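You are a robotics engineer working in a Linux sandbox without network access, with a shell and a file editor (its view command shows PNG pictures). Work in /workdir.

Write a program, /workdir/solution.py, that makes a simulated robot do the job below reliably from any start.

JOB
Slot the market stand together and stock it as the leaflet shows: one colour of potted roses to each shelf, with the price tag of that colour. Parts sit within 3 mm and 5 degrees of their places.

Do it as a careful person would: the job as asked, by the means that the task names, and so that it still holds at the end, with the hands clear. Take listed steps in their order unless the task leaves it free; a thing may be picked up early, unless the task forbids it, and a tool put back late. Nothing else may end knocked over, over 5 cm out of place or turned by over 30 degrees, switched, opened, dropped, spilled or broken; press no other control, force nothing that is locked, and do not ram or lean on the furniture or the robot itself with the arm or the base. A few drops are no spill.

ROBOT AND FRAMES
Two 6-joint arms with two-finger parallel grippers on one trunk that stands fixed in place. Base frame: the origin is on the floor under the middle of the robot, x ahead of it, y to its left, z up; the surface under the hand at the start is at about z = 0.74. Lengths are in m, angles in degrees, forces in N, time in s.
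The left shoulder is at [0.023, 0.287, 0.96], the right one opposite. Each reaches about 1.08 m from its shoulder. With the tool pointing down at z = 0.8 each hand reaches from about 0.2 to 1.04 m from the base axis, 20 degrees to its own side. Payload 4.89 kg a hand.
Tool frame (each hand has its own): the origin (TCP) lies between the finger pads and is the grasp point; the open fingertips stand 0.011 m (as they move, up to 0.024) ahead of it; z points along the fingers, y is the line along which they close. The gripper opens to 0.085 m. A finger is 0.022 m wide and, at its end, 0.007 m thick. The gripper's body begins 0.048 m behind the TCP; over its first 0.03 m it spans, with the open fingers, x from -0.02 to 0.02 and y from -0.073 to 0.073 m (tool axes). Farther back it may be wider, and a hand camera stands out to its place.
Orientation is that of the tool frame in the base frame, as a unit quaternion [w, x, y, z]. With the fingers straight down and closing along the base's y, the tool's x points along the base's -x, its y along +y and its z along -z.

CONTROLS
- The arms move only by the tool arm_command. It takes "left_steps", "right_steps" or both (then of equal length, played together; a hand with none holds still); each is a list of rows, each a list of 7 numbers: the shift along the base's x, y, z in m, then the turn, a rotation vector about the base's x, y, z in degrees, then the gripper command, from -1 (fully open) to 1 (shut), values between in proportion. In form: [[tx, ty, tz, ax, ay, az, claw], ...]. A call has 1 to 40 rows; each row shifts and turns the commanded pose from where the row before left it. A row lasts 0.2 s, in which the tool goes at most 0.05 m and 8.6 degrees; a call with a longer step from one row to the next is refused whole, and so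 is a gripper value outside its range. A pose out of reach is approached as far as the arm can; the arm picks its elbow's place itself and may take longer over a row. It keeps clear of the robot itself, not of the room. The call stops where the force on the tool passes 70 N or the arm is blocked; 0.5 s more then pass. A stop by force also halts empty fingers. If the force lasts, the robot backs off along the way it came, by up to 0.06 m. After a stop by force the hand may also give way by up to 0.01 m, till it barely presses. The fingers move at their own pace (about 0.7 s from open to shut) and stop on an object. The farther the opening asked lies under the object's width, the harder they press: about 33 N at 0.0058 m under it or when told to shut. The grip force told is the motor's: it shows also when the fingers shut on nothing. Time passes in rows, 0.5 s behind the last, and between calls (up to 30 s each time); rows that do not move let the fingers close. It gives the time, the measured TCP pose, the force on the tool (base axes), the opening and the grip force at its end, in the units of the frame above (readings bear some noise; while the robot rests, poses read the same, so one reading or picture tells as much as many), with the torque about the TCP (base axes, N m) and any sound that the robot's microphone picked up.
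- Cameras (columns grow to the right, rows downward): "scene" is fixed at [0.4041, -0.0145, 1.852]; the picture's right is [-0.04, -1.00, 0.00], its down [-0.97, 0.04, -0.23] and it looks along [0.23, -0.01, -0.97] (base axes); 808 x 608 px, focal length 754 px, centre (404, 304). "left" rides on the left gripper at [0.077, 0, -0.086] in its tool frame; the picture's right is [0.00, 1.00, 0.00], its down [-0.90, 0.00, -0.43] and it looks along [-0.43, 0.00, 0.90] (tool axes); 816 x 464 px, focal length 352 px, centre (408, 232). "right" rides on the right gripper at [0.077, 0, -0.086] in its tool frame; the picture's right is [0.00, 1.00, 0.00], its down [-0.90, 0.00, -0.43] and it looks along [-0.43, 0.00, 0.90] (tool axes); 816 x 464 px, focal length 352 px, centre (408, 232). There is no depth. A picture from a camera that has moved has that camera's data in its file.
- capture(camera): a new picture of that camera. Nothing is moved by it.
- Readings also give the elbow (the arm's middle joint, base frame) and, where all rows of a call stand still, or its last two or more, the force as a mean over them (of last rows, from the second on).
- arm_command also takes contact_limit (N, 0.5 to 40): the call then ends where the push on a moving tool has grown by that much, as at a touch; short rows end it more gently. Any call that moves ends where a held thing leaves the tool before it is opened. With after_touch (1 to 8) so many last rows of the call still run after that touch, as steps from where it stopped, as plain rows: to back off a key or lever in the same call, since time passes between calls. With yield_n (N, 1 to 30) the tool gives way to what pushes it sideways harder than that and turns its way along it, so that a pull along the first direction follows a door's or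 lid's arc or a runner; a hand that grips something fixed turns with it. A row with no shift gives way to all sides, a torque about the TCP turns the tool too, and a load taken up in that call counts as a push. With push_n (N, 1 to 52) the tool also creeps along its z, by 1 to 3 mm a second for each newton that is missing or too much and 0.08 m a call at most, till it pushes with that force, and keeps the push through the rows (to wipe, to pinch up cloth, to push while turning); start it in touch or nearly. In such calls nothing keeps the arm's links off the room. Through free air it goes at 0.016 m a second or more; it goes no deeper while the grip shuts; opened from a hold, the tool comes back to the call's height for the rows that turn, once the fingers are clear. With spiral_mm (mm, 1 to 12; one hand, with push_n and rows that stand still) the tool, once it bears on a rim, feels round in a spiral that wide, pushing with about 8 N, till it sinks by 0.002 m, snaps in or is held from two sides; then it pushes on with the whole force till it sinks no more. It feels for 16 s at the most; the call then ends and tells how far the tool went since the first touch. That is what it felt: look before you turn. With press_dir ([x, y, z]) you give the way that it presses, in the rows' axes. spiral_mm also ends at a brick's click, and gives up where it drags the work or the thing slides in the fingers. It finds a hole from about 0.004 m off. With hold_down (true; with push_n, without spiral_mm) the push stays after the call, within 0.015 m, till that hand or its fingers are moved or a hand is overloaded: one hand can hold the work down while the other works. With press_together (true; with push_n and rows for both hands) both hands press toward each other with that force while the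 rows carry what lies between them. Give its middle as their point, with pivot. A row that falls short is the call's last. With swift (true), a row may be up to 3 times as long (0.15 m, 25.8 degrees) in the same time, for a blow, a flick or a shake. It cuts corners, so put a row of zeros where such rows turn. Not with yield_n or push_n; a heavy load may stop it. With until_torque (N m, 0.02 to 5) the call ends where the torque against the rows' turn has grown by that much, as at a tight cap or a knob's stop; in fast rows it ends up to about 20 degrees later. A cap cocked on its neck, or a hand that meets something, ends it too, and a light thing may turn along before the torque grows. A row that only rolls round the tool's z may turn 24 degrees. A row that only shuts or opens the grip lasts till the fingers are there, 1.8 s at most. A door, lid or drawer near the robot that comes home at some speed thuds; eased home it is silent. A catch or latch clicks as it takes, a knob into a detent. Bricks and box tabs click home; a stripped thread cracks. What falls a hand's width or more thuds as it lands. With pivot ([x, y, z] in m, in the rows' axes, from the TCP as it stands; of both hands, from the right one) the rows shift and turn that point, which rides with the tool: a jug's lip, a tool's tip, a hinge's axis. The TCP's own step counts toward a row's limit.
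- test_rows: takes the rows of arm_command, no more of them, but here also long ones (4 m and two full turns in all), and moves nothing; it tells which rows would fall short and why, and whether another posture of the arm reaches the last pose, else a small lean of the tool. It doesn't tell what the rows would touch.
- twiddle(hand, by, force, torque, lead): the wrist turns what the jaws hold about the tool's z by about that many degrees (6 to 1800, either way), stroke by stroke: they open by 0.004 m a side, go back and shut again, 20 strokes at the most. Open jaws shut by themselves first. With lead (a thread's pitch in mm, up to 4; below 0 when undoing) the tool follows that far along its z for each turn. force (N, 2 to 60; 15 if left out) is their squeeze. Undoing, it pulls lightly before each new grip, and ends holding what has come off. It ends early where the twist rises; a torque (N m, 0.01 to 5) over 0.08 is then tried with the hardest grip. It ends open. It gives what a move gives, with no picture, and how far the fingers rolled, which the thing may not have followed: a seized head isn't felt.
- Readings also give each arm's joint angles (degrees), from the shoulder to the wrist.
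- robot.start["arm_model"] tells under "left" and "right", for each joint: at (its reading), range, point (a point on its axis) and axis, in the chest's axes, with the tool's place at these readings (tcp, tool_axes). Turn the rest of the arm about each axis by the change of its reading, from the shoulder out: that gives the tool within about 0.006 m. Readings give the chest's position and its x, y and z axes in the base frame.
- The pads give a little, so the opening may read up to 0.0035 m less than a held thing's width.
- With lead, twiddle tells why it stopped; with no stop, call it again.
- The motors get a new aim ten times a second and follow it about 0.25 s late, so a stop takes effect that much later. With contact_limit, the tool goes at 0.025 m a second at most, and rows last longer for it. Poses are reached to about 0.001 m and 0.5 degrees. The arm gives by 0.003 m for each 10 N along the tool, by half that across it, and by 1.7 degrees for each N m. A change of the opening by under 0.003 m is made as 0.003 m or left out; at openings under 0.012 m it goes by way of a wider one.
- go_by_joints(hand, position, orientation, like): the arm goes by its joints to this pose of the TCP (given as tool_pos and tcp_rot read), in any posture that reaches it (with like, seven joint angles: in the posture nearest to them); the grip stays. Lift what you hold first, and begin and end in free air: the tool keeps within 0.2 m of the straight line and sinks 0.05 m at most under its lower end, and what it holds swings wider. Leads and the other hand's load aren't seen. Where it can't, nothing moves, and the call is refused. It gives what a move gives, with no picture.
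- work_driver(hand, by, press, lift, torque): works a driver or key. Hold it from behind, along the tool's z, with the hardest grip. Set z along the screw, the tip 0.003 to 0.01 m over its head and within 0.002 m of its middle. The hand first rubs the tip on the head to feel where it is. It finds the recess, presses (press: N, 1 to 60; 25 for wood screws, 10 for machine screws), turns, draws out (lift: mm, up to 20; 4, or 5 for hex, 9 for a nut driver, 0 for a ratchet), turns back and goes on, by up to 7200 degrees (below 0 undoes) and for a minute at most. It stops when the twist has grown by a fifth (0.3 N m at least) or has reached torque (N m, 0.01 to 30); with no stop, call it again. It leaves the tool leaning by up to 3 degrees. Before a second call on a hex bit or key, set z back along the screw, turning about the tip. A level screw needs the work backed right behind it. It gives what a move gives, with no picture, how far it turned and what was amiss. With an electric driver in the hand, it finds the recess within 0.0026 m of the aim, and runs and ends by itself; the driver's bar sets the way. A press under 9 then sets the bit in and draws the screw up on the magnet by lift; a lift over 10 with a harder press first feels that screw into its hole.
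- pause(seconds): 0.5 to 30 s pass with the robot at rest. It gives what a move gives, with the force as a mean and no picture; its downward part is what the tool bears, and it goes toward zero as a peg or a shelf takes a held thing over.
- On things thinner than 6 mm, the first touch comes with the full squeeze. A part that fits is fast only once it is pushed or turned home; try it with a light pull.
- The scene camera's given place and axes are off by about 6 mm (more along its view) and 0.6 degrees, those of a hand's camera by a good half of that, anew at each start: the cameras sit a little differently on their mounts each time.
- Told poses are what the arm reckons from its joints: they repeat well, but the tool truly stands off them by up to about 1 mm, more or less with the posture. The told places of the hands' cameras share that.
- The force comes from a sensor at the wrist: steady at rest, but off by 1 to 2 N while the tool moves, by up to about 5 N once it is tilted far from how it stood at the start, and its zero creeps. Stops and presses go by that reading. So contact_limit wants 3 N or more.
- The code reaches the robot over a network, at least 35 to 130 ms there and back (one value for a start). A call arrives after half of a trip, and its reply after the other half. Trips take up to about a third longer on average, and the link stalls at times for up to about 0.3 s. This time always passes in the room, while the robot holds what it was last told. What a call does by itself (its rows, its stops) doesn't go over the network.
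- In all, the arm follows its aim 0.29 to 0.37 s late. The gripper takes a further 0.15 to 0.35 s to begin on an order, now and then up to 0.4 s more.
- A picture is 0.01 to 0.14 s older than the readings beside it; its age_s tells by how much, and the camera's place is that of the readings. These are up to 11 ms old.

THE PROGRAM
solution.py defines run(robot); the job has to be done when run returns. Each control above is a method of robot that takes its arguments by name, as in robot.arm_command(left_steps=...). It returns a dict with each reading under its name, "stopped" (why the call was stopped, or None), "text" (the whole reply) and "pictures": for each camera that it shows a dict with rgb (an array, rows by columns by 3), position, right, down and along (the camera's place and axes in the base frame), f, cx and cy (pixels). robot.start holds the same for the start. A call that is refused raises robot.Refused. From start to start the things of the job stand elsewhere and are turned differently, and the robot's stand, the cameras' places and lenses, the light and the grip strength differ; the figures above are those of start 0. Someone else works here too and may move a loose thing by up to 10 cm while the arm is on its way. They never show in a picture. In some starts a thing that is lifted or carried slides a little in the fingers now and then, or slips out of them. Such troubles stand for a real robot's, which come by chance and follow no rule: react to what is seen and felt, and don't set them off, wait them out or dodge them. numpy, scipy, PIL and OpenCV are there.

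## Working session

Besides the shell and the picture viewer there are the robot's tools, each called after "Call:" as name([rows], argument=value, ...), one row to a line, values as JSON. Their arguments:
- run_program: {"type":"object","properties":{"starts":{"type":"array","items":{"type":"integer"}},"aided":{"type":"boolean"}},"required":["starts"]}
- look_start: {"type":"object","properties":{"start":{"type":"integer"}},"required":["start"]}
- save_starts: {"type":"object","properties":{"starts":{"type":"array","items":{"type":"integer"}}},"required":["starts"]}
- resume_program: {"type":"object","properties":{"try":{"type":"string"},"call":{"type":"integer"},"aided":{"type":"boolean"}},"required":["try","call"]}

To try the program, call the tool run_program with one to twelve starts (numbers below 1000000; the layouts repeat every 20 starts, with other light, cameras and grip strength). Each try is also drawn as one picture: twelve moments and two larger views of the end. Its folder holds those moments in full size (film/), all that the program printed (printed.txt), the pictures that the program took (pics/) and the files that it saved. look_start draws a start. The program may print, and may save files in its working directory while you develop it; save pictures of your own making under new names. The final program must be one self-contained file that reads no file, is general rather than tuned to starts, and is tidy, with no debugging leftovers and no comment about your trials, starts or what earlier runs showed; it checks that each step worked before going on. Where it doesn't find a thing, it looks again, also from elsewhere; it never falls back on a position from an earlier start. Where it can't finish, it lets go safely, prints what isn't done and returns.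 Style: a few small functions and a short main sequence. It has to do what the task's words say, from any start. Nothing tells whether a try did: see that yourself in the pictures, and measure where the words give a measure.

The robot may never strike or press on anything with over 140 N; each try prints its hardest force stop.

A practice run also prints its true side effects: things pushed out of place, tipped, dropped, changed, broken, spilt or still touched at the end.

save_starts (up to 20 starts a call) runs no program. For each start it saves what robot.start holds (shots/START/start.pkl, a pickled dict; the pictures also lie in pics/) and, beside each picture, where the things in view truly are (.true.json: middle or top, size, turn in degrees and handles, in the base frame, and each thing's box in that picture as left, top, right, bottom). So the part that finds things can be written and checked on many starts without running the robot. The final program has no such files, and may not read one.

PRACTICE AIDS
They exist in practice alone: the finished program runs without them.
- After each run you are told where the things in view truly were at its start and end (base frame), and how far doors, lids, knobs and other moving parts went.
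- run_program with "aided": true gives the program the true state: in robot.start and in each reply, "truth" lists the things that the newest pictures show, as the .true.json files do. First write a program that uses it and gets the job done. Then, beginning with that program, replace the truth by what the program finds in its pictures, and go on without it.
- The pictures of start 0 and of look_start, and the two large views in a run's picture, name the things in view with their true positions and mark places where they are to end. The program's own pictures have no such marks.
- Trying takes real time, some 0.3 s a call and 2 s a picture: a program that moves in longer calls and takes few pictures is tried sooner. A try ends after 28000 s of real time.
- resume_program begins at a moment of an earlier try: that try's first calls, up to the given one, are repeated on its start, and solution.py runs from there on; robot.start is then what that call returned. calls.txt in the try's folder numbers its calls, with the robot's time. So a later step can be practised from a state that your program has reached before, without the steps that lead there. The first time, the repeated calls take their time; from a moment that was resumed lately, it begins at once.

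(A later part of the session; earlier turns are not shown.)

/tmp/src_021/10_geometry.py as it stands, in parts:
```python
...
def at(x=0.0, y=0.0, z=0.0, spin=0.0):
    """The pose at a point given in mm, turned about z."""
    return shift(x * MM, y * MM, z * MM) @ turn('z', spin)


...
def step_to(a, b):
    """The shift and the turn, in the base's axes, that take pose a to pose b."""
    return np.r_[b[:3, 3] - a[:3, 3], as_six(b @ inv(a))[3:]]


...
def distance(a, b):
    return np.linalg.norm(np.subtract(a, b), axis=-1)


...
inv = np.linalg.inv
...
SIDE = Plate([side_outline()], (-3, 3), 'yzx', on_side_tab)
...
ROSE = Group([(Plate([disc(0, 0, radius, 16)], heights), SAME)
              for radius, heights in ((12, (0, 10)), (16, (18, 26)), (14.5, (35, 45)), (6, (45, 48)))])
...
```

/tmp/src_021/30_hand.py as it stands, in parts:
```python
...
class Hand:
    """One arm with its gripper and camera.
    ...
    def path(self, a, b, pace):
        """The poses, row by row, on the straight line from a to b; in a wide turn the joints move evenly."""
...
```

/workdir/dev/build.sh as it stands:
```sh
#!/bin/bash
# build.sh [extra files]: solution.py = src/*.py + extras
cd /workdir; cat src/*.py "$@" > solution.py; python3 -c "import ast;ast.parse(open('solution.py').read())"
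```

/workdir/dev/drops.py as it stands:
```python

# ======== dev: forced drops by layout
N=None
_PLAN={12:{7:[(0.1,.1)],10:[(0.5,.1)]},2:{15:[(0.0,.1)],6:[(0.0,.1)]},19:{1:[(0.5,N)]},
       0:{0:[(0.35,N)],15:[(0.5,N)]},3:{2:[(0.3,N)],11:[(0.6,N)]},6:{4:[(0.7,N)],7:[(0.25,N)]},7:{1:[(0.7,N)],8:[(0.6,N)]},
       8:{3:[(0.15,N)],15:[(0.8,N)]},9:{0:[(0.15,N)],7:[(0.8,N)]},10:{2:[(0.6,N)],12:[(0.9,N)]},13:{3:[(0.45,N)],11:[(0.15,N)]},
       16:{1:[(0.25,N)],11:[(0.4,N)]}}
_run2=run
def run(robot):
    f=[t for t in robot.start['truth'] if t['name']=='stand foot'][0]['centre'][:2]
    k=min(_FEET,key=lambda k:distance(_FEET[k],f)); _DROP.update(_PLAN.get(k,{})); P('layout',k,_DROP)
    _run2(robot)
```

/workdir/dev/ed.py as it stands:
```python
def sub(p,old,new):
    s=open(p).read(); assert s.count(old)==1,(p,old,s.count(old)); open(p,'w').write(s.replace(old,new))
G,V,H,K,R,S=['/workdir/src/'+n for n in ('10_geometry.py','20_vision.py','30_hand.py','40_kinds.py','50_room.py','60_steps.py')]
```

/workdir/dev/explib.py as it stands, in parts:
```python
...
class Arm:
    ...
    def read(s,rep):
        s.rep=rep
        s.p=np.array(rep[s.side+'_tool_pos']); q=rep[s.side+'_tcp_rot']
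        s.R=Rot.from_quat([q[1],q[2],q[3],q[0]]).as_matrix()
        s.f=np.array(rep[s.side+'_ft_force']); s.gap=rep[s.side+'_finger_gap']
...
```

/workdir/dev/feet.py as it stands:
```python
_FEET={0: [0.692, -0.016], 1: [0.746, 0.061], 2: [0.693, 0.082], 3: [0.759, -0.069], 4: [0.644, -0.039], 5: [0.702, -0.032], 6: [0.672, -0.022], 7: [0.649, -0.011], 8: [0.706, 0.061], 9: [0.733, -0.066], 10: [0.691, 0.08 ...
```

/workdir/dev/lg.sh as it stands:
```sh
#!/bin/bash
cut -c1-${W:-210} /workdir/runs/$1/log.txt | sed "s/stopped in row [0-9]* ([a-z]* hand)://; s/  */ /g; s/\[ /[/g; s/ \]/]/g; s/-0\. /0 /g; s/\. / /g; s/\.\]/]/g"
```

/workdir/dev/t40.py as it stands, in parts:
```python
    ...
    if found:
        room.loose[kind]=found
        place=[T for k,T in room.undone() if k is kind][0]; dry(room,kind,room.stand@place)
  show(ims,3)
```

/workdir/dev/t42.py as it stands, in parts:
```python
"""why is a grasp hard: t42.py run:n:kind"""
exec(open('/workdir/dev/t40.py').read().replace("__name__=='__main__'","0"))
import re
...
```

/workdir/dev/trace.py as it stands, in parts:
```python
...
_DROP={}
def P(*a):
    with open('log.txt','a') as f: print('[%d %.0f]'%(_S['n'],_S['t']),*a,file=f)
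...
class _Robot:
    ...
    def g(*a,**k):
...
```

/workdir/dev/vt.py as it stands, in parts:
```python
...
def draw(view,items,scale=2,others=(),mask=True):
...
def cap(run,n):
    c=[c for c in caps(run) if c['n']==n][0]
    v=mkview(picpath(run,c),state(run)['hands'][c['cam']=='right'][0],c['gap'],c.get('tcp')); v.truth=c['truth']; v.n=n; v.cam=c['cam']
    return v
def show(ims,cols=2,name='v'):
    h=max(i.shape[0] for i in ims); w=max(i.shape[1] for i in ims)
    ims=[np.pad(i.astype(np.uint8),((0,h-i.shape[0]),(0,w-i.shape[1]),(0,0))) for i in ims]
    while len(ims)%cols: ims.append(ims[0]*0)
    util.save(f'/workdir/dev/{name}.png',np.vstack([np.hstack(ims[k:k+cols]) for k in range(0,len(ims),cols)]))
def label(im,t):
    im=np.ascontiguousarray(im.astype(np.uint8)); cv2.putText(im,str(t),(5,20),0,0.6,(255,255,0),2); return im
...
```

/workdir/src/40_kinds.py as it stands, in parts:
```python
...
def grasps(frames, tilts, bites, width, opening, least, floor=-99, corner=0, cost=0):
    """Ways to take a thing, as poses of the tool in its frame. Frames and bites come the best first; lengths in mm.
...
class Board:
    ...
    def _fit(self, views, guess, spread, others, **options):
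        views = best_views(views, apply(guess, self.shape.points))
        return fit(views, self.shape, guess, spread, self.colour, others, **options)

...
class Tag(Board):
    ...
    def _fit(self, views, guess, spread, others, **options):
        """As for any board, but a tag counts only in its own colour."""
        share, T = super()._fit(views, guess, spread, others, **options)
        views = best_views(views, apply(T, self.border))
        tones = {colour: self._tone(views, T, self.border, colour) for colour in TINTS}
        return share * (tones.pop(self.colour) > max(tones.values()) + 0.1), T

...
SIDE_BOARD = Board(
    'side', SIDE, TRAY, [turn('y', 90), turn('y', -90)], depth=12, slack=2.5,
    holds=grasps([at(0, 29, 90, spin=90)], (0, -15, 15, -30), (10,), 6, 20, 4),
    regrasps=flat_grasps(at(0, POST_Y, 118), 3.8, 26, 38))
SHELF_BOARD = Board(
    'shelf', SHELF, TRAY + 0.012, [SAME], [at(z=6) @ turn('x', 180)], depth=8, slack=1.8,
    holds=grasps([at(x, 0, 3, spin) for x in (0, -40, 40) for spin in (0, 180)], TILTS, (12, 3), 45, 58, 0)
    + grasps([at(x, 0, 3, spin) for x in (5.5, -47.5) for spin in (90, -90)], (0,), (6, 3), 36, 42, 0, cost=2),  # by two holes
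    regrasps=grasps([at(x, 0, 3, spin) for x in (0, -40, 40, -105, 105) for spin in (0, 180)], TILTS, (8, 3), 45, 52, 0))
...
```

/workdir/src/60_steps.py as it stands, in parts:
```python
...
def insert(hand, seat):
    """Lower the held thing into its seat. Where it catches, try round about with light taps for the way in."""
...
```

```bash
cd /workdir && python3 - <<'E'
import sys,re; sys.path.insert(0,'dev')
from ed import *
sub('dev/t40.py',"        room.loose[kind]=found\n","        if kind.shape is ROSE: room.loose[kind]=found\n")
open('dev/drops.py','w').write('''
# ======== dev: forced drops by layout
N=None
_PLAN={12:{7:[(0.1,.1)],10:[(0.5,.1)]},2:{15:[(0.0,.1)],6:[(0.0,.1)]},19:{1:[(0.5,N)]},
       0:{0:[(0.35,N)],15:[(0.5,N)]},3:{2:[(0.3,N)],11:[(0.6,N)]},6:{4:[(0.2,N)],7:[(0.25,N)]},7:{1:[(0.7,N)],8:[(0.6,N)]},
       8:{15:[(0.8,N)]},9:{0:[(0.15,N)],7:[(0.8,N)]},10:{2:[(0.6,N)],12:[(0.9,N)]},13:{3:[(0.2,N)],11:[(0.15,N)]},
       16:{1:[(0.25,N)],11:[(0.4,N)]}}
_run2=run
def run(robot):
    f=[t for t in robot.start['truth'] if t['name']=='stand foot'][0]['centre'][:2]
    k=min(_FEET,key=lambda k:distance(_FEET[k],f)); _DROP.update(_PLAN.get(k,{})); P('layout',k,_DROP)
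    if k in (8,12,7): SHELF_BOARD.grasps=[g._replace(cost=g.cost+5*(g.width>.04)) for g in SHELF_BOARD.grasps]
    _run2(robot)
_holds=Hand.holds
def _h(h):
    if h.load is SHELF_BOARD and h.grasp.width<.04 and not _holds(h): P('HOLE GAP',h.gap)
    return _holds(h)
Hand.holds=_h
''')
E
timeout 560 python3 dev/t40.py 021_63:79:shelf 2>&1 | tail; dev/build.sh dev/trace.py dev/feet.py dev/drops.py; rm -rf /tmp/src_022; cp -r src /tmp/src_022
```

```text
021_63:79:shelf [array([720., 303., 772.,   0.,  -2.,   0.])] 9s
     left 2.5 grasp [ 6.  0. 20.  0. -0. 90.] tool [725. 303. 792.  -1.  -1.  90.] 1s
```

Call:
run_program(starts=[12,42,19,60,63,66,67,68,69,70,73,76], aided=true)

```text
start 12: the simulator could not run this start; take another

start 42: the program ran to its end; ended at 1137 s after 452 calls; force stops 0; side effects: none; picture: runs/022_start42/film.png
truly, at the start (base frame, m): stand foot middle [0.693, 0.082, 0.749], turned -11.0 degrees; stepped side middle [0.711, -0.291, 0.837], turned -86.0 degrees; stepped side middle [0.714, -0.336, 0.837], turned -86.0 degrees; stand shelf middle [0.676, 0.478, 0.773], turned 2.0 degrees; potted rose middle [0.658, -0.181, 0.782], turned -86.0 degrees; potted rose middle [0.51, -0.333, 0.756], turned 89.0 degrees; potted rose middle [0.993, -0.285, 0.764], turned -19.0 degrees; price tag middle [0.807, -0.176, 0.767], turned -86.0 degrees; stand shelf middle [0.678, 0.405, 0.773], turned 2.0 degrees; potted rose middle [0.561, -0.257, 0.782], turned -1.0 degrees; potted rose middle [0.581, -0.13, 0.782], turned 173.0 degrees; potted rose middle [0.709, -0.125, 0.782], turned -158.0 degrees; price tag middle [0.811, -0.238, 0.767], turned -86.0 degrees; stand shelf middle [0.681, 0.332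, 0.773], turned 2.0 degrees; potted rose middle [0.653, -0.119, 0.782], turned -86.0 degrees; potted rose middle [0.59, -0.186, 0.782], turned -86.0 degrees
truly, at the end (base frame, m): stand foot middle [0.693, 0.082, 0.749], turned -11.0 degrees; stepped side middle [0.585, 0.103, 0.837], turned -11.0 degrees; stepped side middle [0.801, 0.063, 0.837], turned -11.0 degrees; stand shelf middle [0.681, 0.021, 0.787], turned -11.0 degrees; potted rose middle [0.713, 0.016, 0.796], turned -79.0 degrees; potted rose middle [0.609, 0.035, 0.796], turned 24.0 degrees; potted rose middle [0.661, 0.025, 0.796], turned 3.0 degrees; price tag middle [0.758, 0.007, 0.799], turned -10.0 degrees; stand shelf middle [0.7, 0.119, 0.859], turned -11.0 degrees; potted rose middle [0.722, 0.065, 0.832], turned 3.0 degrees; potted rose middle [0.618, 0.085, 0.832], turned 158.0 degrees; potted rose middle [0.67, 0.075, 0.832], turned -152.0 degrees; price tag middle [0.767, 0.056, 0.835], turned -11.0 degrees; stand shelf middle [0.69, 0.07, 0.823], turned -10.0 degrees; potted rose middle [0.679, 0.124, 0.868], turned -66.0 degrees; potted rose middle [0.732, 0.113, 0.868], turned -79.0 degrees
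shelf: it slipped out of the fingers
purple rose: it slipped out of the fingers
purple rose: it does not sit in its place
purple rose: the fingers met something
purple rose: the fingers met something
purple rose: it is not where it was
yellow tag: it slipped out of the fingers

start 19: the program ran to its end; ended at 339 s after 125 calls; force stops 0; side effects: none; picture: runs/022_start19/film.png
truly, at the start (base frame, m): stand foot middle [0.628, 0.03, 0.749], turned -90.0 degrees; stepped side middle [0.579, -0.352, 0.837], turned -86.0 degrees; stepped side middle [0.582, -0.397, 0.837], turned -86.0 degrees; stand shelf middle [0.556, 0.425, 0.773], turned 8.0 degrees; potted rose middle [0.638, -0.163, 0.782], turned -173.0 degrees; potted rose middle [0.453, -0.173, 0.782], turned -2.0 degrees; potted rose middle [0.549, -0.312, 0.782], turned 145.0 degrees; price tag middle [0.676, -0.237, 0.767], turned -86.0 degrees; stand shelf middle [0.567, 0.353, 0.773], turned 8.0 degrees; potted rose middle [0.546, -0.241, 0.782], turned 6.0 degrees; potted rose middle [0.537, -0.165, 0.782], turned -78.0 degrees; potted rose middle [0.61, -0.249, 0.782], turned 104.0 degrees; price tag middle [0.68, -0.299, 0.767], turned -86.0 degrees; stand shelf middle [0.577, 0.281, 0.773], turned 8.0 degrees; potted rose middle [0.435, -0.393, 0.782], turned 21.0 degrees; potted rose middle [0.451, -0.301, 0.782], turned -27.0 degrees
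truly, at the end (base frame, m): stand foot middle [0.628, 0.03, 0.749], turned -90.0 degrees; stepped side middle [0.629, 0.14, 0.837], turned -90.0 degrees; stepped side middle [0.786, -0.326, 0.77], turned -127.0 degrees; stand shelf middle [0.556, 0.425, 0.773], turned 8.0 degrees; potted rose middle [0.638, -0.163, 0.782], turned -173.0 degrees; potted rose middle [0.453, -0.173, 0.782], turned -2.0 degrees; potted rose middle [0.549, -0.312, 0.782], turned 145.0 degrees; price tag middle [0.676, -0.238, 0.767], turned -86.0 degrees; stand shelf middle [0.567, 0.353, 0.773], turned 8.0 degrees; potted rose middle [0.513, -0.237, 0.774], turned 84.0 degrees; potted rose middle [0.537, -0.165, 0.782], turned -78.0 degrees; potted rose middle [0.61, -0.249, 0.782], turned 104.0 degrees; price tag middle [0.678, -0.3, 0.767], turned -86.0 degrees; stand shelf middle [0.577, 0.281, 0.773], turned 8.0 degrees; potted rose middle [0.435, -0.393, 0.782], turned 21.0 degrees; potted rose middle [0.451, -0.301, 0.782], turned -27.0 degrees
side: it slipped out of the fingers
side: it is out of reach
side: it is out of reach
side: it is out of reach
side: it is out of reach
not done: side
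not done: shelf
not done: shelf
not done: shelf
not done: sign
not done: purple rose
not done: purple tag
not done: purple rose
not done: purple rose
not done: red rose
not done: red tag
not done: red rose
not done: red rose
not done: yellow rose
not done: yellow tag
not done: yellow rose
not done: yellow rose

start 60: the program ran to its end; ended at 2106 s after 831 calls; force stops 0; side effects: none; picture: runs/022_start60/film.png
truly, at the start (base frame, m): stand foot middle [0.692, -0.016, 0.749], turned -77.0 degrees; stepped side middle [0.682, -0.396, 0.837], turned -90.0 degrees; stepped side middle [0.681, -0.441, 0.837], turned -90.0 degrees; stand shelf middle [0.658, 0.406, 0.773], turned 5.0 degrees; potted rose middle [0.637, -0.282, 0.782], turned -90.0 degrees; potted rose middle [0.569, -0.22, 0.782], turned -90.0 degrees; potted rose middle [0.695, -0.359, 0.782], turned -25.0 degrees; price tag middle [0.786, -0.288, 0.767], turned -90.0 degrees; stand shelf middle [0.664, 0.334, 0.773], turned 5.0 degrees; potted rose middle [0.569, -0.344, 0.782], turned -90.0 degrees; potted rose middle [0.823, -0.432, 0.782], turned -74.0 degrees; potted rose middle [0.705, -0.283, 0.782], turned -90.0 degrees; price tag middle [0.786, -0.35, 0.767], turned -90.0 degrees; stand shelf middle [0.67, 0.261, 0.773], turned 5.0 degrees; potted rose middle [0.637, -0.22, 0.782], turned -90.0 degrees; potted rose middle [0.54, -0.273, 0.782], turned 35.0 degrees
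truly, at the end (base frame, m): stand foot middle [0.689, -0.017, 0.749], turned -77.0 degrees; stepped side middle [0.714, -0.124, 0.837], turned -77.0 degrees; stepped side middle [0.666, 0.091, 0.837], turned -77.0 degrees; stand shelf middle [0.677, -0.02, 0.823], turned -77.0 degrees; potted rose middle [0.624, -0.01, 0.796], turned -94.0 degrees; potted rose middle [0.636, -0.062, 0.796], turned -94.0 degrees; potted rose middle [0.612, 0.042, 0.796], turned 108.0 degrees; price tag middle [0.646, -0.107, 0.799], turned -77.0 degrees; stand shelf middle [0.629, -0.031, 0.787], turned -77.0 degrees; potted rose middle [0.685, -0.05, 0.832], turned -104.0 degrees; potted rose middle [0.673, 0.001, 0.832], turned -79.0 degrees; potted rose middle [0.662, 0.052, 0.832], turned -102.0 degrees; price tag middle [0.694, -0.096, 0.835], turned -77.0 degrees; stand shelf middle [0.726, -0.008, 0.859], turned -77.0 degrees; potted rose middle [0.721, 0.012, 0.868], turned -78.0 degrees; potted rose middle [0.733, -0.039, 0.868], turned 29.0 degrees
side: it slipped out of the fingers
side: it is not where it was
side: it is not where it was
side: it is not where it was
sign: it does not go in
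purple rose: it is out of reach
purple rose: it is out of reach
purple rose: it is out of reach
purple rose: it is out of reach
purple rose: it is out of reach
yellow tag: the fingers met something
yellow tag: it slipped out of the fingers
yellow tag: it is not where it was

start 63: the program ran to its end; ended at 793 s after 333 calls; force stops 0; side effects: none; picture: runs/022_start63/film.png
truly, at the start (base frame, m): stand foot middle [0.759, -0.069, 0.749], turned -82.0 degrees; stepped side middle [0.732, -0.446, 0.837], turned -83.0 degrees; stepped side middle [0.737, -0.491, 0.837], turned -83.0 degrees; stand shelf middle [0.721, 0.326, 0.773], turned 2.0 degrees; potted rose middle [0.674, -0.339, 0.782], turned -83.0 degrees; potted rose middle [0.599, -0.286, 0.782], turned -83.0 degrees; potted rose middle [0.699, -0.283, 0.782], turned -1.0 degrees; price tag middle [0.823, -0.327, 0.767], turned -83.0 degrees; stand shelf middle [0.724, 0.253, 0.773], turned 2.0 degrees; potted rose middle [0.58, -0.421, 0.782], turned 166.0 degrees; potted rose middle [0.588, -0.482, 0.782], turned 98.0 degrees; potted rose middle [0.742, -0.332, 0.782], turned -83.0 degrees; price tag middle [0.83, -0.389, 0.767], turned -83.0 degrees; stand shelf middle [0.727, 0.18, 0.773], turned 2.0 degrees; potted rose middle [0.752, -0.265, 0.782], turned 73.0 degrees; potted rose middle [0.576, -0.349, 0.782], turned -161.0 degrees
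truly, at the end (base frame, m): stand foot middle [0.759, -0.069, 0.749], turned -82.0 degrees; stepped side middle [0.775, -0.178, 0.837], turned -82.0 degrees; stepped side middle [0.744, 0.04, 0.837], turned -82.0 degrees; stand shelf middle [0.747, -0.07, 0.823], turned -82.0 degrees; potted rose middle [0.695, -0.056, 0.796], turned -94.0 degrees; potted rose middle [0.702, -0.109, 0.796], turned -73.0 degrees; potted rose middle [0.688, -0.004, 0.796], turned 7.0 degrees; price tag middle [0.708, -0.155, 0.799], turned -82.0 degrees; stand shelf middle [0.796, -0.063, 0.859], turned -82.0 degrees; potted rose middle [0.744, -0.05, 0.832], turned 176.0 degrees; potted rose middle [0.737, 0.003, 0.832], turned 108.0 degrees; potted rose middle [0.752, -0.102, 0.832], turned -73.0 degrees; price tag middle [0.758, -0.148, 0.835], turned -82.0 degrees; stand shelf middle [0.697, -0.078, 0.787], turned -82.0 degrees; potted rose middle [0.786, 0.01, 0.868], turned 43.0 degrees; potted rose middle [0.8, -0.095, 0.868], turned -154.0 degrees
shelf: it slipped out of the fingers
red tag: it slipped out of the fingers

start 66: the program ran to its end; ended at 683 s after 263 calls; force stops 0; side effects: none; picture: runs/022_start66/film.png
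truly, at the start (base frame, m): stand foot middle [0.672, -0.022, 0.749], turned -84.0 degrees; stepped side middle [0.635, -0.404, 0.837], turned -85.0 degrees; stepped side middle [0.639, -0.449, 0.837], turned -85.0 degrees; stand shelf middle [0.615, 0.404, 0.773], turned 5.0 degrees; potted rose middle [0.514, -0.448, 0.782], turned -77.0 degrees; potted rose middle [0.586, -0.285, 0.782], turned 90.0 degrees; potted rose middle [0.769, -0.417, 0.782], turned 116.0 degrees; price tag middle [0.729, -0.287, 0.767], turned -85.0 degrees; stand shelf middle [0.621, 0.331, 0.773], turned 5.0 degrees; potted rose middle [0.509, -0.398, 0.782], turned -80.0 degrees; potted rose middle [0.642, -0.228, 0.782], turned -85.0 degrees; potted rose middle [0.648, -0.29, 0.782], turned -85.0 degrees; price tag middle [0.734, -0.349, 0.767], turned -85.0 degrees; stand shelf middle [0.627, 0.259, 0.773], turned 5.0 degrees; potted rose middle [0.574, -0.234, 0.782], turned -85.0 degrees; potted rose middle [0.477, -0.273, 0.782], turned 178.0 degrees
truly, at the end (base frame, m): stand foot middle [0.692, -0.013, 0.749], turned -91.0 degrees; stepped side middle [0.691, -0.121, 0.837], turned -91.0 degrees; stepped side middle [0.696, 0.098, 0.837], turned -91.0 degrees; stand shelf middle [0.681, -0.012, 0.823], turned -91.0 degrees; potted rose middle [0.514, -0.448, 0.782], turned -77.0 degrees; potted rose middle [0.586, -0.285, 0.782], turned 90.0 degrees; potted rose middle [0.769, -0.417, 0.782], turned 116.0 degrees; price tag middle [0.729, -0.287, 0.767], turned -85.0 degrees; stand shelf middle [0.731, -0.012, 0.859], turned -91.0 degrees; potted rose middle [0.509, -0.398, 0.782], turned -80.0 degrees; potted rose middle [0.642, -0.228, 0.782], turned -85.0 degrees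; potted rose middle [0.648, -0.29, 0.782], turned -85.0 degrees; price tag middle [0.734, -0.349, 0.767], turned -85.0 degrees; stand shelf middle [0.631, -0.011, 0.787], turned -91.0 degrees; potted rose middle [0.574, -0.234, 0.782], turned -85.0 degrees; potted rose middle [0.477, -0.273, 0.782], turned 178.0 degrees
shelf: it slipped out of the fingers
sign: it does not sit in its place
sign: the stand is not where it was
sign: it is out of reach
sign: it is out of reach
sign: it is out of reach
not done: sign
not done: purple rose
not done: purple tag
not done: purple rose
not done: purple rose
not done: red rose
not done: red tag
not done: red rose
not done: red rose
not done: yellow rose
not done: yellow tag
not done: yellow rose
not done: yellow rose

start 67: the simulator could not run this start; take another

start 68: the program ran to its end; ended at 743 s after 322 calls; force stops 0; side effects: none; picture: runs/022_start68/film.png
truly, at the start (base frame, m): stand foot middle [0.706, 0.061, 0.749], turned 180.0 degrees; stepped side middle [0.675, -0.336, 0.837], turned -90.0 degrees; stepped side middle [0.675, -0.381, 0.837], turned -90.0 degrees; stand shelf middle [0.674, 0.448, 0.773], turned 1.0 degrees; potted rose middle [0.63, -0.223, 0.782], turned -90.0 degrees; potted rose middle [0.542, -0.148, 0.782], turned -125.0 degrees; potted rose middle [0.799, -0.363, 0.782], turned -88.0 degrees; price tag middle [0.779, -0.228, 0.767], turned -90.0 degrees; stand shelf middle [0.675, 0.375, 0.773], turned 1.0 degrees; potted rose middle [0.577, -0.302, 0.782], turned -87.0 degrees; potted rose middle [0.698, -0.161, 0.782], turned -90.0 degrees; potted rose middle [0.698, -0.223, 0.782], turned -90.0 degrees; price tag middle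 [0.779, -0.29, 0.767], turned -90.0 degrees; stand shelf middle [0.677, 0.302, 0.773], turned 1.0 degrees; potted rose middle [0.611, -0.164, 0.782], turned 2.0 degrees; potted rose middle [0.536, -0.231, 0.782], turned 58.0 degrees
truly, at the end (base frame, m): stand foot middle [0.706, 0.061, 0.749], turned 180.0 degrees; stepped side middle [0.816, 0.061, 0.837], turned 0.0 degrees; stepped side middle [0.596, 0.062, 0.837], turned 0.0 degrees; stand shelf middle [0.706, 0.049, 0.823], turned 0.0 degrees; potted rose middle [0.684, -0.001, 0.796], turned -91.0 degrees; potted rose middle [0.738, -0.001, 0.796], turned -124.0 degrees; potted rose middle [0.632, -0.001, 0.796], turned -88.0 degrees; price tag middle [0.784, -0.002, 0.799], turned 0.0 degrees; stand shelf middle [0.706, 0.098, 0.859], turned 0.0 degrees; potted rose middle [0.633, 0.049, 0.832], turned -86.0 degrees; potted rose middle [0.738, 0.049, 0.832], turned -91.0 degrees; potted rose middle [0.685, 0.049, 0.832], turned -90.0 degrees; price tag middle [0.784, 0.048, 0.835], turned 0.0 degrees; stand shelf middle [0.706, -0.001, 0.787], turned 0.0 degrees; potted rose middle [0.738, 0.099, 0.868], turned 2.0 degrees; potted rose middle [0.684, 0.099, 0.868], turned 56.0 degrees
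yellow tag: it slipped out of the fingers

start 69: the simulator could not run this start; take another

start 70: the program ran to its end; ended at 393 s after 152 calls; force stops 0; side effects: none; picture: runs/022_start70/film.png
truly, at the start (base frame, m): stand foot middle [0.691, 0.082, 0.749], turned -88.0 degrees; stepped side middle [0.708, -0.3, 0.837], turned -83.0 degrees; stepped side middle [0.713, -0.345, 0.837], turned -83.0 degrees; stand shelf middle [0.677, 0.483, 0.773], turned -4.0 degrees; potted rose middle [0.66, -0.234, 0.782], turned 54.0 degrees; potted rose middle [0.551, -0.194, 0.782], turned -118.0 degrees; potted rose middle [0.739, -0.224, 0.782], turned -63.0 degrees; price tag middle [0.799, -0.181, 0.767], turned -83.0 degrees; stand shelf middle [0.673, 0.41, 0.773], turned -4.0 degrees; potted rose middle [0.59, -0.263, 0.782], turned -83.0 degrees; potted rose middle [0.718, -0.172, 0.782], turned -65.0 degrees; potted rose middle [0.567, -0.338, 0.782], turned 114.0 degrees; price tag middle [0.806, -0.242, 0.767], turned -83.0 degrees; stand shelf middle [0.668, 0.337, 0.773], turned -4.0 degrees; potted rose middle [0.56, -0.131, 0.782], turned -59.0 degrees; potted rose middle [0.602, -0.182, 0.782], turned 8.0 degrees
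truly, at the end (base frame, m): stand foot middle [0.691, 0.082, 0.749], turned -88.0 degrees; stepped side middle [0.689, 0.192, 0.837], turned -88.0 degrees; stepped side middle [0.695, -0.028, 0.837], turned -88.0 degrees; stand shelf middle [0.642, 0.238, 0.756], turned 177.0 degrees; potted rose middle [0.66, -0.234, 0.782], turned 54.0 degrees; potted rose middle [0.551, -0.194, 0.782], turned -118.0 degrees; potted rose middle [0.739, -0.224, 0.782], turned -63.0 degrees; price tag middle [0.799, -0.181, 0.767], turned -83.0 degrees; stand shelf middle [0.678, 0.483, 0.773], turned -4.0 degrees; potted rose middle [0.59, -0.263, 0.782], turned -83.0 degrees; potted rose middle [0.718, -0.172, 0.782], turned -65.0 degrees; potted rose middle [0.567, -0.338, 0.782], turned 114.0 degrees; price tag middle [0.806, -0.242, 0.767], turned -83.0 degrees; stand shelf middle [0.673, 0.409, 0.773], turned -4.0 degrees; potted rose middle [0.56, -0.131, 0.782], turned -59.0 degrees; potted rose middle [0.602, -0.182, 0.782], turned 8.0 degrees
shelf: it slipped out of the fingers
shelf: it is out of reach
shelf: it is out of reach
shelf: it is out of reach
shelf: it is out of reach
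not done: shelf
not done: shelf
not done: shelf
not done: sign
not done: purple rose
not done: purple tag
not done: purple rose
not done: purple rose
not done: red rose
not done: red tag
not done: red rose
not done: red rose
not done: yellow rose
not done: yellow tag
not done: yellow rose
not done: yellow rose

start 73: the simulator could not run this start; take another

start 76: the program ran to its end; ended at 855 s after 322 calls; force stops 0; side effects: none; picture: runs/022_start76/film.png
truly, at the start (base frame, m): stand foot middle [0.719, -0.082, 0.749], turned -99.0 degrees; stepped side middle [0.695, -0.465, 0.837], turned -86.0 degrees; stepped side middle [0.698, -0.51, 0.837], turned -86.0 degrees; stand shelf middle [0.689, 0.346, 0.773], turned -4.0 degrees; potted rose middle [0.643, -0.355, 0.782], turned -86.0 degrees; potted rose middle [0.556, -0.418, 0.782], turned 30.0 degrees; potted rose middle [0.83, -0.496, 0.782], turned -120.0 degrees; price tag middle [0.792, -0.35, 0.767], turned -86.0 degrees; stand shelf middle [0.684, 0.273, 0.773], turned -4.0 degrees; potted rose middle [0.547, -0.476, 0.782], turned 143.0 degrees; potted rose middle [0.564, -0.309, 0.782], turned -68.0 degrees; potted rose middle [0.71, -0.35, 0.782], turned -86.0 degrees; price tag middle [0.796, -0.412, 0.767], turned -86.0 degrees; stand shelf middle [0.679, 0.2, 0.773], turned -4.0 degrees; potted rose middle [0.638, -0.293, 0.782], turned -86.0 degrees; potted rose middle [0.575, -0.36, 0.782], turned -86.0 degrees
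truly, at the end (base frame, m): stand foot middle [0.72, -0.085, 0.749], turned -100.0 degrees; stepped side middle [0.74, 0.023, 0.837], turned -100.0 degrees; stepped side middle [0.698, -0.516, 0.837], turned -86.0 degrees; stand shelf middle [0.689, 0.346, 0.773], turned -4.0 degrees; potted rose middle [0.643, -0.355, 0.782], turned -86.0 degrees; potted rose middle [0.556, -0.418, 0.782], turned 30.0 degrees; potted rose middle [0.83, -0.496, 0.782], turned -120.0 degrees; price tag middle [0.792, -0.35, 0.767], turned -86.0 degrees; stand shelf middle [0.684, 0.273, 0.773], turned -4.0 degrees; potted rose middle [0.547, -0.476, 0.782], turned 143.0 degrees; potted rose middle [0.564, -0.309, 0.782], turned -68.0 degrees; potted rose middle [0.71, -0.35, 0.782], turned -86.0 degrees; price tag middle [0.796, -0.412, 0.767], turned -86.0 degrees; stand shelf middle [0.679, 0.2, 0.773], turned -4.0 degrees; potted rose middle [0.638, -0.293, 0.782], turned -86.0 degrees; potted rose middle [0.575, -0.36, 0.782], turned -86.0 degrees
side: it does not go in
side: it is not where it was
side: it is not where it was
side: it is not where it was
side: it is not where it was
side: it is not where it was
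side: it is not where it was
not done: side
not done: shelf
not done: shelf
not done: shelf
not done: sign
not done: purple rose
not done: purple tag
not done: purple rose
not done: purple rose
not done: red rose
not done: red tag
not done: red rose
not done: red rose
not done: yellow rose
not done: yellow tag
not done: yellow rose
not done: yellow rose
```

```bash
cd /workdir; ls -d runs/022*; free -m | head -2; W=150 dev/lg.sh 022_start76 | awk -F'[][ ]' '$2>=36 && $2<=175' | grep -av capture | cut -c1-130 | awk 'NR<=30 || !/ r 6 e /' | head -70
```

```text
runs/022_start12
runs/022_start19
runs/022_start42
runs/022_start60
runs/022_start63
runs/022_start66
runs/022_start67
runs/022_start68
runs/022_start69
runs/022_start70
runs/022_start73
runs/022_start76
               total        used        free      shared  buff/cache   available
Mem:            3984         352        3659          13         193        3632
[36 82] stray red rose [554 -483 778]
[46 100] rescan 5 [554 -483 778] 1s {'purple rose': [[639, -294, 758, 0], [647, -418, 758, 0], [575, -360, 758, 0]], 'red rose': [
[46 100] stray yellow rose [844 -497 778]
[54 119] rescan 4 [844 -497 778] 1s {'purple rose': [[639, -294, 758, 0], [647, -418, 758, 0], [575, -360, 758, 0]], 'red rose': [
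[60 129] stock 3 5s {'side': [[697, -510, 758, -86], [694, -465, 758, -86]], 'shelf': [[678, 200, 770, -4], [689, 345, 770, -4], [
[68 147] stock 4 7s {'side': [[697, -510, 758, -86], [694, -465, 758, -86]], 'shelf': [[678, 200, 770, -4], [689, 345, 770, -4], [
[68 147] ===== side [-110 0 0]
[68 147] plan 0.1 right at [697 -510 758 -86] grasp [0 29 104 0 0 90] tool [726 -508 862 0 0 4]
[70 158] confirm side q0.62 [0 -0.4 0 0 0 0]
[71 163] r 15 CL5 [726 -508.3 863.4] F [0.3 0.1 0] gap 20.1 
[72 165] r 1 [725.9 -508.3 863.5] F [0.1 0.1 0.2] gap 5.9 
[74 170] in_hand side [-0.9 -0.2 0.2 -0.1 -0.2 0]
[74 170] stand 1 q0.96 [0.08 -0.09 -0]
[75 178] r 27 CL5 e [-0.6 0.2 16.4 -0.2 0.1 0.1] F [-1.1 0.1 -0.4] gap 5.9 
[76 179] r 2 CL5 e [0.3 0.1 16.2 0 0.2 0] F [-1.7 0.3 -0.3] gap 5.9 
[77 181] r 8 CL4 e [0.6 0.2 7.7 -0.2 -0.2 0.1] F [0.1 0.3 -1.1] gap 5.9 TOUCH
[78 183] r 6 e [0.1 -0.1 6.6 0.2 -0.1 0.1] F [-1.2 0.5 2.6] gap 5.9 
[79 185] r 6 e [0.9 -0.3 6.7 0.2 0.1 -0] F [-2.2 0 2.6] gap 5.9 
[80 187] r 6 e [0.7 0.5 6.5 0.1 0 -0] F [-1.1 -0.2 2.6] gap 5.9 
[81 188] r 4 CL4 e [0.6 0.4 6.4 0.2 0 -0] F [-0.3 -0.2 1.3] gap 5.9 TOUCH
[82 190] r 6 e [0.5 1.1 6.7 -0.1 0 0] F [-1.9 -1.5 5.2] gap 5.9 
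[83 193] r 6 e [1.5 1.5 7 0 0.2 0] F [-3.7 -1 4.5] gap 5.9 
[84 195] r 6 e [1 2 6.6 -0.1 0 0] F [-1.9 -1.1 3.5] gap 5.9 
[85 197] r 6 e [0.5 2.2 6.6 0.1 0 0.1] F [-0.6 -0.9 3.1] gap 5.9 
[86 199] r 6 e [0 1.5 6.5 0.2 0 0.1] F [-0.1 -0.3 2.6] gap 5.9 
[87 201] r 6 e [0.2 1 6.5 0.3 0.1 0.1] F [-1.6 0.1 3.2] gap 5.9 
[88 204] r 6 e [0.6 0.8 6.6 0.2 0.1 0.1] F [-1.8 0.4 2.7] gap 5.9 
[89 206] r 6 e [2.5 1.2 6.7 0.1 0.2 -0] F [-3.2 -0.7 2.6] gap 5.9 
[90 208] r 6 e [2.2 2.9 6.6 -0.3 0.1 -0.1] F [-1.8 -1.6 3.5] gap 5.9 
[91 210] r 6 e [1.3 3.8 6.4 -0.3 0.1 0] F [1.2 -1.8 3.1] gap 5.9 
[97 223] TROUBLE in insert it does not go in None
[99 226] in_hand side [0.4 0.1 0.1 0 0 0.1]
[99 226] stand 1 q0.95 [-0.61 0.15 -0.31]
[100 233] r 28 CL5 e [0.1 -0.1 15.5 0.1 0.2 -0.1] F [0.2 -0.1 -0.7] gap 5.9 
[101 235] r 8 CL4 e [0.3 -0.1 9.9 0.1 0.2 -0.1] F [0.4 0.2 0.3] gap 5.9 TOUCH
[117 269] TROUBLE in insert it does not go in None
[119 271] in_hand side [0.3 0.7 2.7 -0.4 -0.2 0.1]
[119 271] stand 1 q0.94 [0.18 0.41 -0.12]
[120 278] r 28 CL5 e [0.2 -0.5 15.5 0.1 -0.1 0] F [0.9 1 -0.8] gap 5.9 
[121 280] r 8 CL4 e [0.4 -0.2 7.4 0.1 -0.1 0] F [0.2 0.6 0] gap 5.9 TOUCH
[137 314] TROUBLE in insert it does not go in None
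[139 317] in_hand side [-0.2 0.2 0.1 -0.1 -0.1 -0]
[139 317] stand 1 q0.94 [1.67 0.12 -0.18]
[140 324] r 28 CL5 e [-0.6 -0.2 15.2 0 -0.2 -0.1] F [1.7 1 -0.9] gap 5.9 
[141 325] r 2 CL5 e [-0.4 0.1 16 -0.1 -0.1 0] F [0.9 0.8 -1.1] gap 5.9 
[142 327] r 8 CL4 e [-0.5 0.3 6.9 -0.1 -0.2 0] F [0.8 0.7 0.3] gap 5.9 TOUCH
[158 360] TROUBLE in insert it does not go in None
[158 360] LAYDOWN [697 -510 758 -86] tilt 0
[160 366] in_hand side [-0.2 0 0.1 0 -0.1 -0.2]
[161 369] r 7 CL5 e [0.3 -1.1 18.5 0 -0.1 -0.3] F [1 0.5 0.1] gap 5.9 TOUCH
[161 369] TROUBLE in insert it met something on the way down None
[162 371] r 1 [727 -508.8 884.9] F [0.8 0.5 -0.5] gap 20.1 
[165 376] r 1 [666.5 -509.9 960] F [1.2 0.8 -0.6] gap 85.3 
[174 390] rescan 5 [698 -510 837] 108s {'purple rose': [[639, -294, 758, 0], [647, -418, 758, 0], [575, -360, 758, 0]], 'red rose'
```

```bash
cd /workdir && W=150 dev/lg.sh 022_start66 | awk '/===== sign/{p=1} p' | grep -av capture | cut -c1-130 | head -50
```

```text
[146 338] ===== sign [0 76 146]
[146 338] plan 0.5 left at [673 193 758 3] grasp [-48 0 44 0 0 0] tool [625 191 802 0 0 3]
[148 341] confirm sign q0.66 [-0.2 0.8 0 0 0 1.7]
[149 345] l 15 CL5 [625.1 190.9 802.6] F [-0.1 0.2 0.8] gap 20.0 
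[150 347] l 1 [625 190.9 802.6] F [0.1 0.4 0.7] gap 6.0 
[152 351] in_hand sign [6.6 0.3 2.6 0 4.1 -0.1]
[152 351] stand 1 q0.76 [-0.11 -0.15 -0]
[153 358] l 28 CL5 e [0.4 0.8 27.7 0.1 -0.2 0.2] F [-0.5 0.2 0.6] gap 6.0 
[154 360] l 2 CL5 e [0 -0.1 28.2 0.2 -0.1 0] F [0 0.4 0.5] gap 6.0 
[155 362] l 13 CL4 e [0.3 0.4 13.8 0.1 -0.2 0.2] F [-0.2 0.1 0.2] gap 6.0 TOUCH
[156 364] l 6 e [-0.3 -0.1 12.2 0 0.2 -0.3] F [0.6 0.5 1.9] gap 6.0 
[157 366] l 7 CL4 e [0 0.4 8.7 -0.2 0.3 -0.3] F [-0.1 0.1 -0.2] gap 6.0 TOUCH
[158 368] l 6 e [-0.5 -0.5 6.6 0.3 -0.2 0] F [1 0.1 1] gap 6.0 
[159 369] l 5 CL4 e [-0.2 -0.1 5.5 0.3 -0.2 0] F [0.2 0.2 -0.2] gap 6.0 TOUCH
[160 371] l 6 e [0.3 -0.1 4.3 0 0.2 0] F [0.3 0.1 2.6] gap 6.0 
[161 373] l 3 CL4 e [0.1 -0.3 0.1 0.2 0.1 0] F [0.2 0.1 3.8] gap 6.0 
[161 373] inserted sign calls 9 [0.1 -0.3 0.1 0.2 0.1 0] early 0.0
[162 374] l 1 [742.9 29.9 947.3] F [-0.1 -0.2 0.9] gap 20.0 
[165 379] stand 1 q0.60 [-3.34 0 0.13]
[165 379] over_seat sign None
[165 379] TROUBLE in check it does not sit in its place [748 -14 928]
[165 379] RECOVER [748 -14 928]
[168 389] r 1 [716.5 -14 960.4] F [-0.2 0.3 0.2] gap 85.1 
[177 402] TROUBLE in sight_stand the stand is not where it was [672 -18 758]
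[177 402] RECOVER [672 -18 758]
[187 422] stand 5 q0.09 [-4.6 20.72 -7.07]
[187 422] over_seat sign None
[187 422] rescan 5 [672 -18 758] 15s {'purple rose': [[574, -234, 758, 0], [477, -273, 758, 0], [532, -310, 758, 0]], 'red rose': 
[187 422] plan inf
[187 422] plan inf
[187 422] plan inf
[187 422] plan inf
[187 422] plan inf
[187 422] plan inf
[187 422] plan inf
[187 422] plan inf
[187 422] plan inf
[187 422] plan inf
[187 422] plan inf
[187 422] TROUBLE in fetch it is out of reach [618 16 740]
[187 422] RECOVER [618 16 740]
[197 457] stand 5 q0.78 [0.16 0.13 0.04]
[197 457] over_seat sign None
[197 457] rescan 5 [618 16 740] 90s {'purple rose': [[574, -234, 758, 0], [477, -273, 758, 0], [532, -310, 758, 0]], 'red rose': [
[205 498] stock 3 5s {'purple rose': [[574, -234, 758, 0], [477, -273, 758, 0], [532, -310, 758, 0]], 'purple tag': [[722, -225, 7
[211 512] stock 3 5s {'purple rose': [[574, -234, 758, 0], [477, -273, 758, 0], [532, -310, 758, 0]], 'purple tag': [[722, -225, 7
[214 524] l 1 [559.9 239.8 1080] F [0.3 0 1] gap 85.1 
[219 529] stock 3 11s {'sign': [[705, -44, 758, 89]], 'purple rose': [[574, -234, 758, 0], [477, -273, 758, 0], [532, -310, 758, 0
[219 529] plan inf
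[219 529] plan inf
```

```bash
cd /workdir && for s in 12 67 69 73; do echo "== $s"; W=140 dev/lg.sh 022_start$s | tail -3; ls runs/022_start$s | grep -v state | tr '\n' ' '; done; python3 - <<'E'
exec(open('/workdir/dev/vt.py').read())
ims=[]
for n in (70,74,99,160): 
    v=cap('022_start76',n); ims.append(label(v.rgb,n))
    print(n,[ (t['name'],t['centre'],t['yaw'],t['tilt']) for t in v.truth if 'side' in t['name'] or 'foot' in t['name']])
show(ims,2)
E
```

```text
== 12
[50 101] capture right
[50 101] stock 4 10s {'side': [[771, -482, 758, -92], [772, -437, 758, -92]], 'shelf': [[760, 204, 770, -6], [775, 350, 770, -6], [768, 277,
[53 113] capture left
caps.pkl log.txt pics printed.txt solution.py == 67
[61 133] capture left
[63 135] capture left
[65 137] capture left
caps.pkl log.txt pics printed.txt solution.py == 69
[52 107] stock 3 9s {'side': [[675, -445, 758, -90], [675, -490, 758, -90]], 'shelf': [[665, 179, 770, 3], [661, 252, 770, 3], [657, 325, 77
[54 116] capture right
[56 118] capture right
caps.pkl log.txt pics printed.txt solution.py == 73
[62 139] capture right
[64 141] capture right
[66 144] capture right
caps.pkl log.txt pics printed.txt solution.py 70 [('stand foot', [0.719, -0.082, 0.749], -99.0, 0), ('stepped side', [0.695, -0.465, 0.837], -86.0, 0), ('stepped side', [0.698, -0.51, 0.837], -86.0, 0)]
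74 [('stand foot', [0.719, -0.082, 0.749], -99.0, 0), ('stepped side', [0.695, -0.465, 0.837], -86.0, 0), ('stepped side', [0.688, 0.034, 0.922], -99.0, 1)]
99 [('stand foot', [0.72, -0.081, 0.749], -99.0, 0), ('stepped side', [0.695, -0.465, 0.837], -86.0, 0), ('stepped side', [0.687, 0.034, 0.923], -99.0, 0)]
160 [('stand foot', [0.72, -0.085, 0.749], -100.0, 0), ('stepped side', [0.695, -0.465, 0.837], -86.0, 0), ('stepped side', [0.697, -0.51, 0.865], -86.0, 0)]
```

View /workdir/dev/v.png

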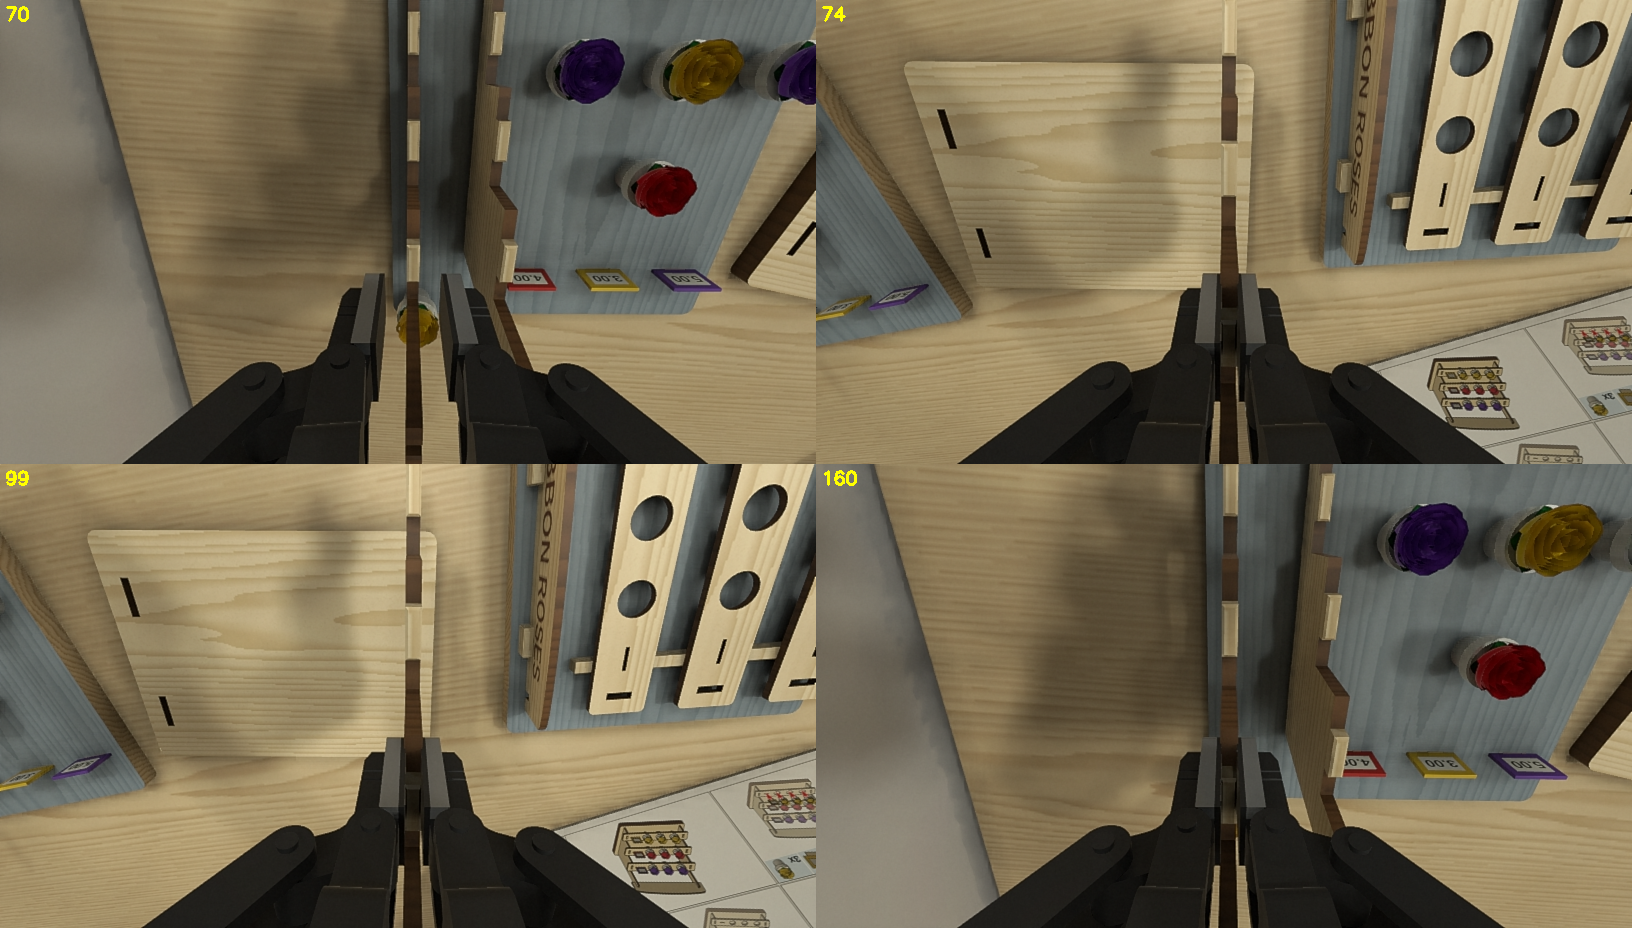

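```bash
cd /workdir && cat dev/slides.py | head -30; python3 - <<'E'
exec(open('/workdir/dev/vt.py').read())
v=cap('022_start76',74); k=SIDE_BOARD; held=inv(k.grasps[0].pose)
ims=[]
for far in range(-3,16,1):
    sh,T=k._fit([v],v.tool@at(z=far)@held,(2,.5,2,.4,3,.7),(),frame=v.tool)
    sh2,T2=k._fit([v],v.tool@at(z=far)@held,k.play,(),frame=v.tool)
    print(far,'%.2f'%sh,(step_to(held,inv(v.tool)@T)*[1e3,1e3,1e3,1,1,1]).round(1),'| %.2f'%sh2,(step_to(held,inv(v.tool)@T2)*[1e3,1e3,1e3,1,1,1]).round(1))
for far in (0,7):
    ims.append(draw(v,[(SIDE,v.tool@at(z=far)@held)],3,mask=False)[:,1100:1400])
ims.append(cv2.resize(v.rgb,None,fx=3,fy=3,interpolation=cv2.INTER_CUBIC).clip(0,255)[:,1100:1400])
show(ims,3)
E
```

```text
"""true pose of held things in the tool frame"""
exec(open('/workdir/dev/vt.py').read())
for R in sys.argv[1:]:
    out=[]
    for c in caps(R):
        j=json.load(open(picpath(R,c).replace('.png','.json')))
        told=shift(*j['position']); told[:3,:3]=Rotation.from_matrix(np.column_stack([j['right'],j['down'],j['along']])).as_matrix()
        tool=told@inv(CAMERA_MOUNT)
        for t in c['truth'] or []:
            p=apply(inv(tool),t['centre'])*1e3
            if abs(p[1])<4 and abs(p[0])<60 and -10<p[2]<55: out.append(f"{c['n']}:{t['name'].split()[-1]} x{p[0]:.0f} z{p[2]:.0f} t{t['tilt']}")
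    print(R,' | '.join(out))
-3 0.78 [-0.7 -0.2  0.8 -0.1 -0.6  0. ] | 0.68 [-0.5 -0.2 -2.9 -0.1 -0.1  0. ]
-2 0.78 [-0.6 -0.2  1.2 -0.1 -0.4  0. ] | 0.70 [-0.5 -0.2 -1.9 -0.1 -0.1  0. ]
-1 0.76 [-0.5 -0.2  1.8 -0.1 -0.3  0. ] | 0.73 [-0.4 -0.2 -0.9 -0.1 -0.1  0. ]
0 0.78 [-0.4 -0.2  2.4 -0.1 -0.1  0. ] | 0.73 [-0.4 -0.2  0.2 -0.1 -0.2  0. ]
1 0.76 [-0.3 -0.2  2.8 -0.1  0.1  0. ] | 0.78 [-0.4 -0.2  1.2 -0.1 -0.2  0. ]
2 0.76 [-0.2 -0.2  3.3 -0.1  0.2  0.1] | 0.78 [-0.4 -0.2  2.1 -0.1 -0.1  0.1]
3 0.75 [-0.2 -0.2  3.8 -0.1  0.4  0.1] | 0.76 [-0.4 -0.2  3.  -0.1 -0.   0.1]
4 0.75 [-0.  -0.2  4.5 -0.1  0.5  0.1] | 0.75 [-0.5 -0.2  4.  -0.   0.   0.1]
5 0.79 [-0.2 -0.2  8.1 -0.1  0.1  0.1] | 0.72 [-0.6 -0.2  5.  -0.1 -0.   0.1]
6 0.77 [-0.2 -0.2  8.2 -0.1  0.1  0.1] | 0.75 [-0.3 -0.2  6.1 -0.  -0.1  0.1]
7 0.77 [-0.2 -0.2  8.3 -0.1  0.1  0.1] | 0.75 [-0.3 -0.2  7.1 -0.1 -0.   0.1]
8 0.77 [-0.2 -0.2  8.4 -0.1  0.1  0.1] | 0.78 [-0.3 -0.2  8.1 -0.  -0.   0.1]
9 0.77 [-0.1 -0.2  9.  -0.1  0.3  0.1] | 0.78 [-0.4 -0.2  8.9 -0.   0.   0.1]
10 0.77 [ 0.  -0.2  9.2 -0.   0.5  0.1] | 0.78 [-0.4 -0.2 10.  -0.   0.   0.1]
11 0.79 [ 0.1 -0.2  9.6 -0.   0.6  0.1] | 0.76 [-0.5 -0.2 11.  -0.1 -0.   0.1]
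12 0.79 [ 0.2 -0.2  9.9 -0.   0.7  0.1] | 0.74 [-0.5 -0.1 11.8 -0.1  0.1  0.1]
13 0.78 [ 0.4 -0.2 11.6 -0.   1.   0.1] | 0.72 [-0.5 -0.1 12.8 -0.1  0.1  0.1]
14 0.79 [ 0.4 -0.1 12.1 -0.   1.2  0.1] | 0.73 [-0.1 -0.2 13.9 -0.   0.1  0.1]
15 0.78 [ 0.6 -0.1 12.5 -0.   1.3  0.1] | 0.72 [-0.1 -0.2 14.9 -0.   0.1  0.1]
```

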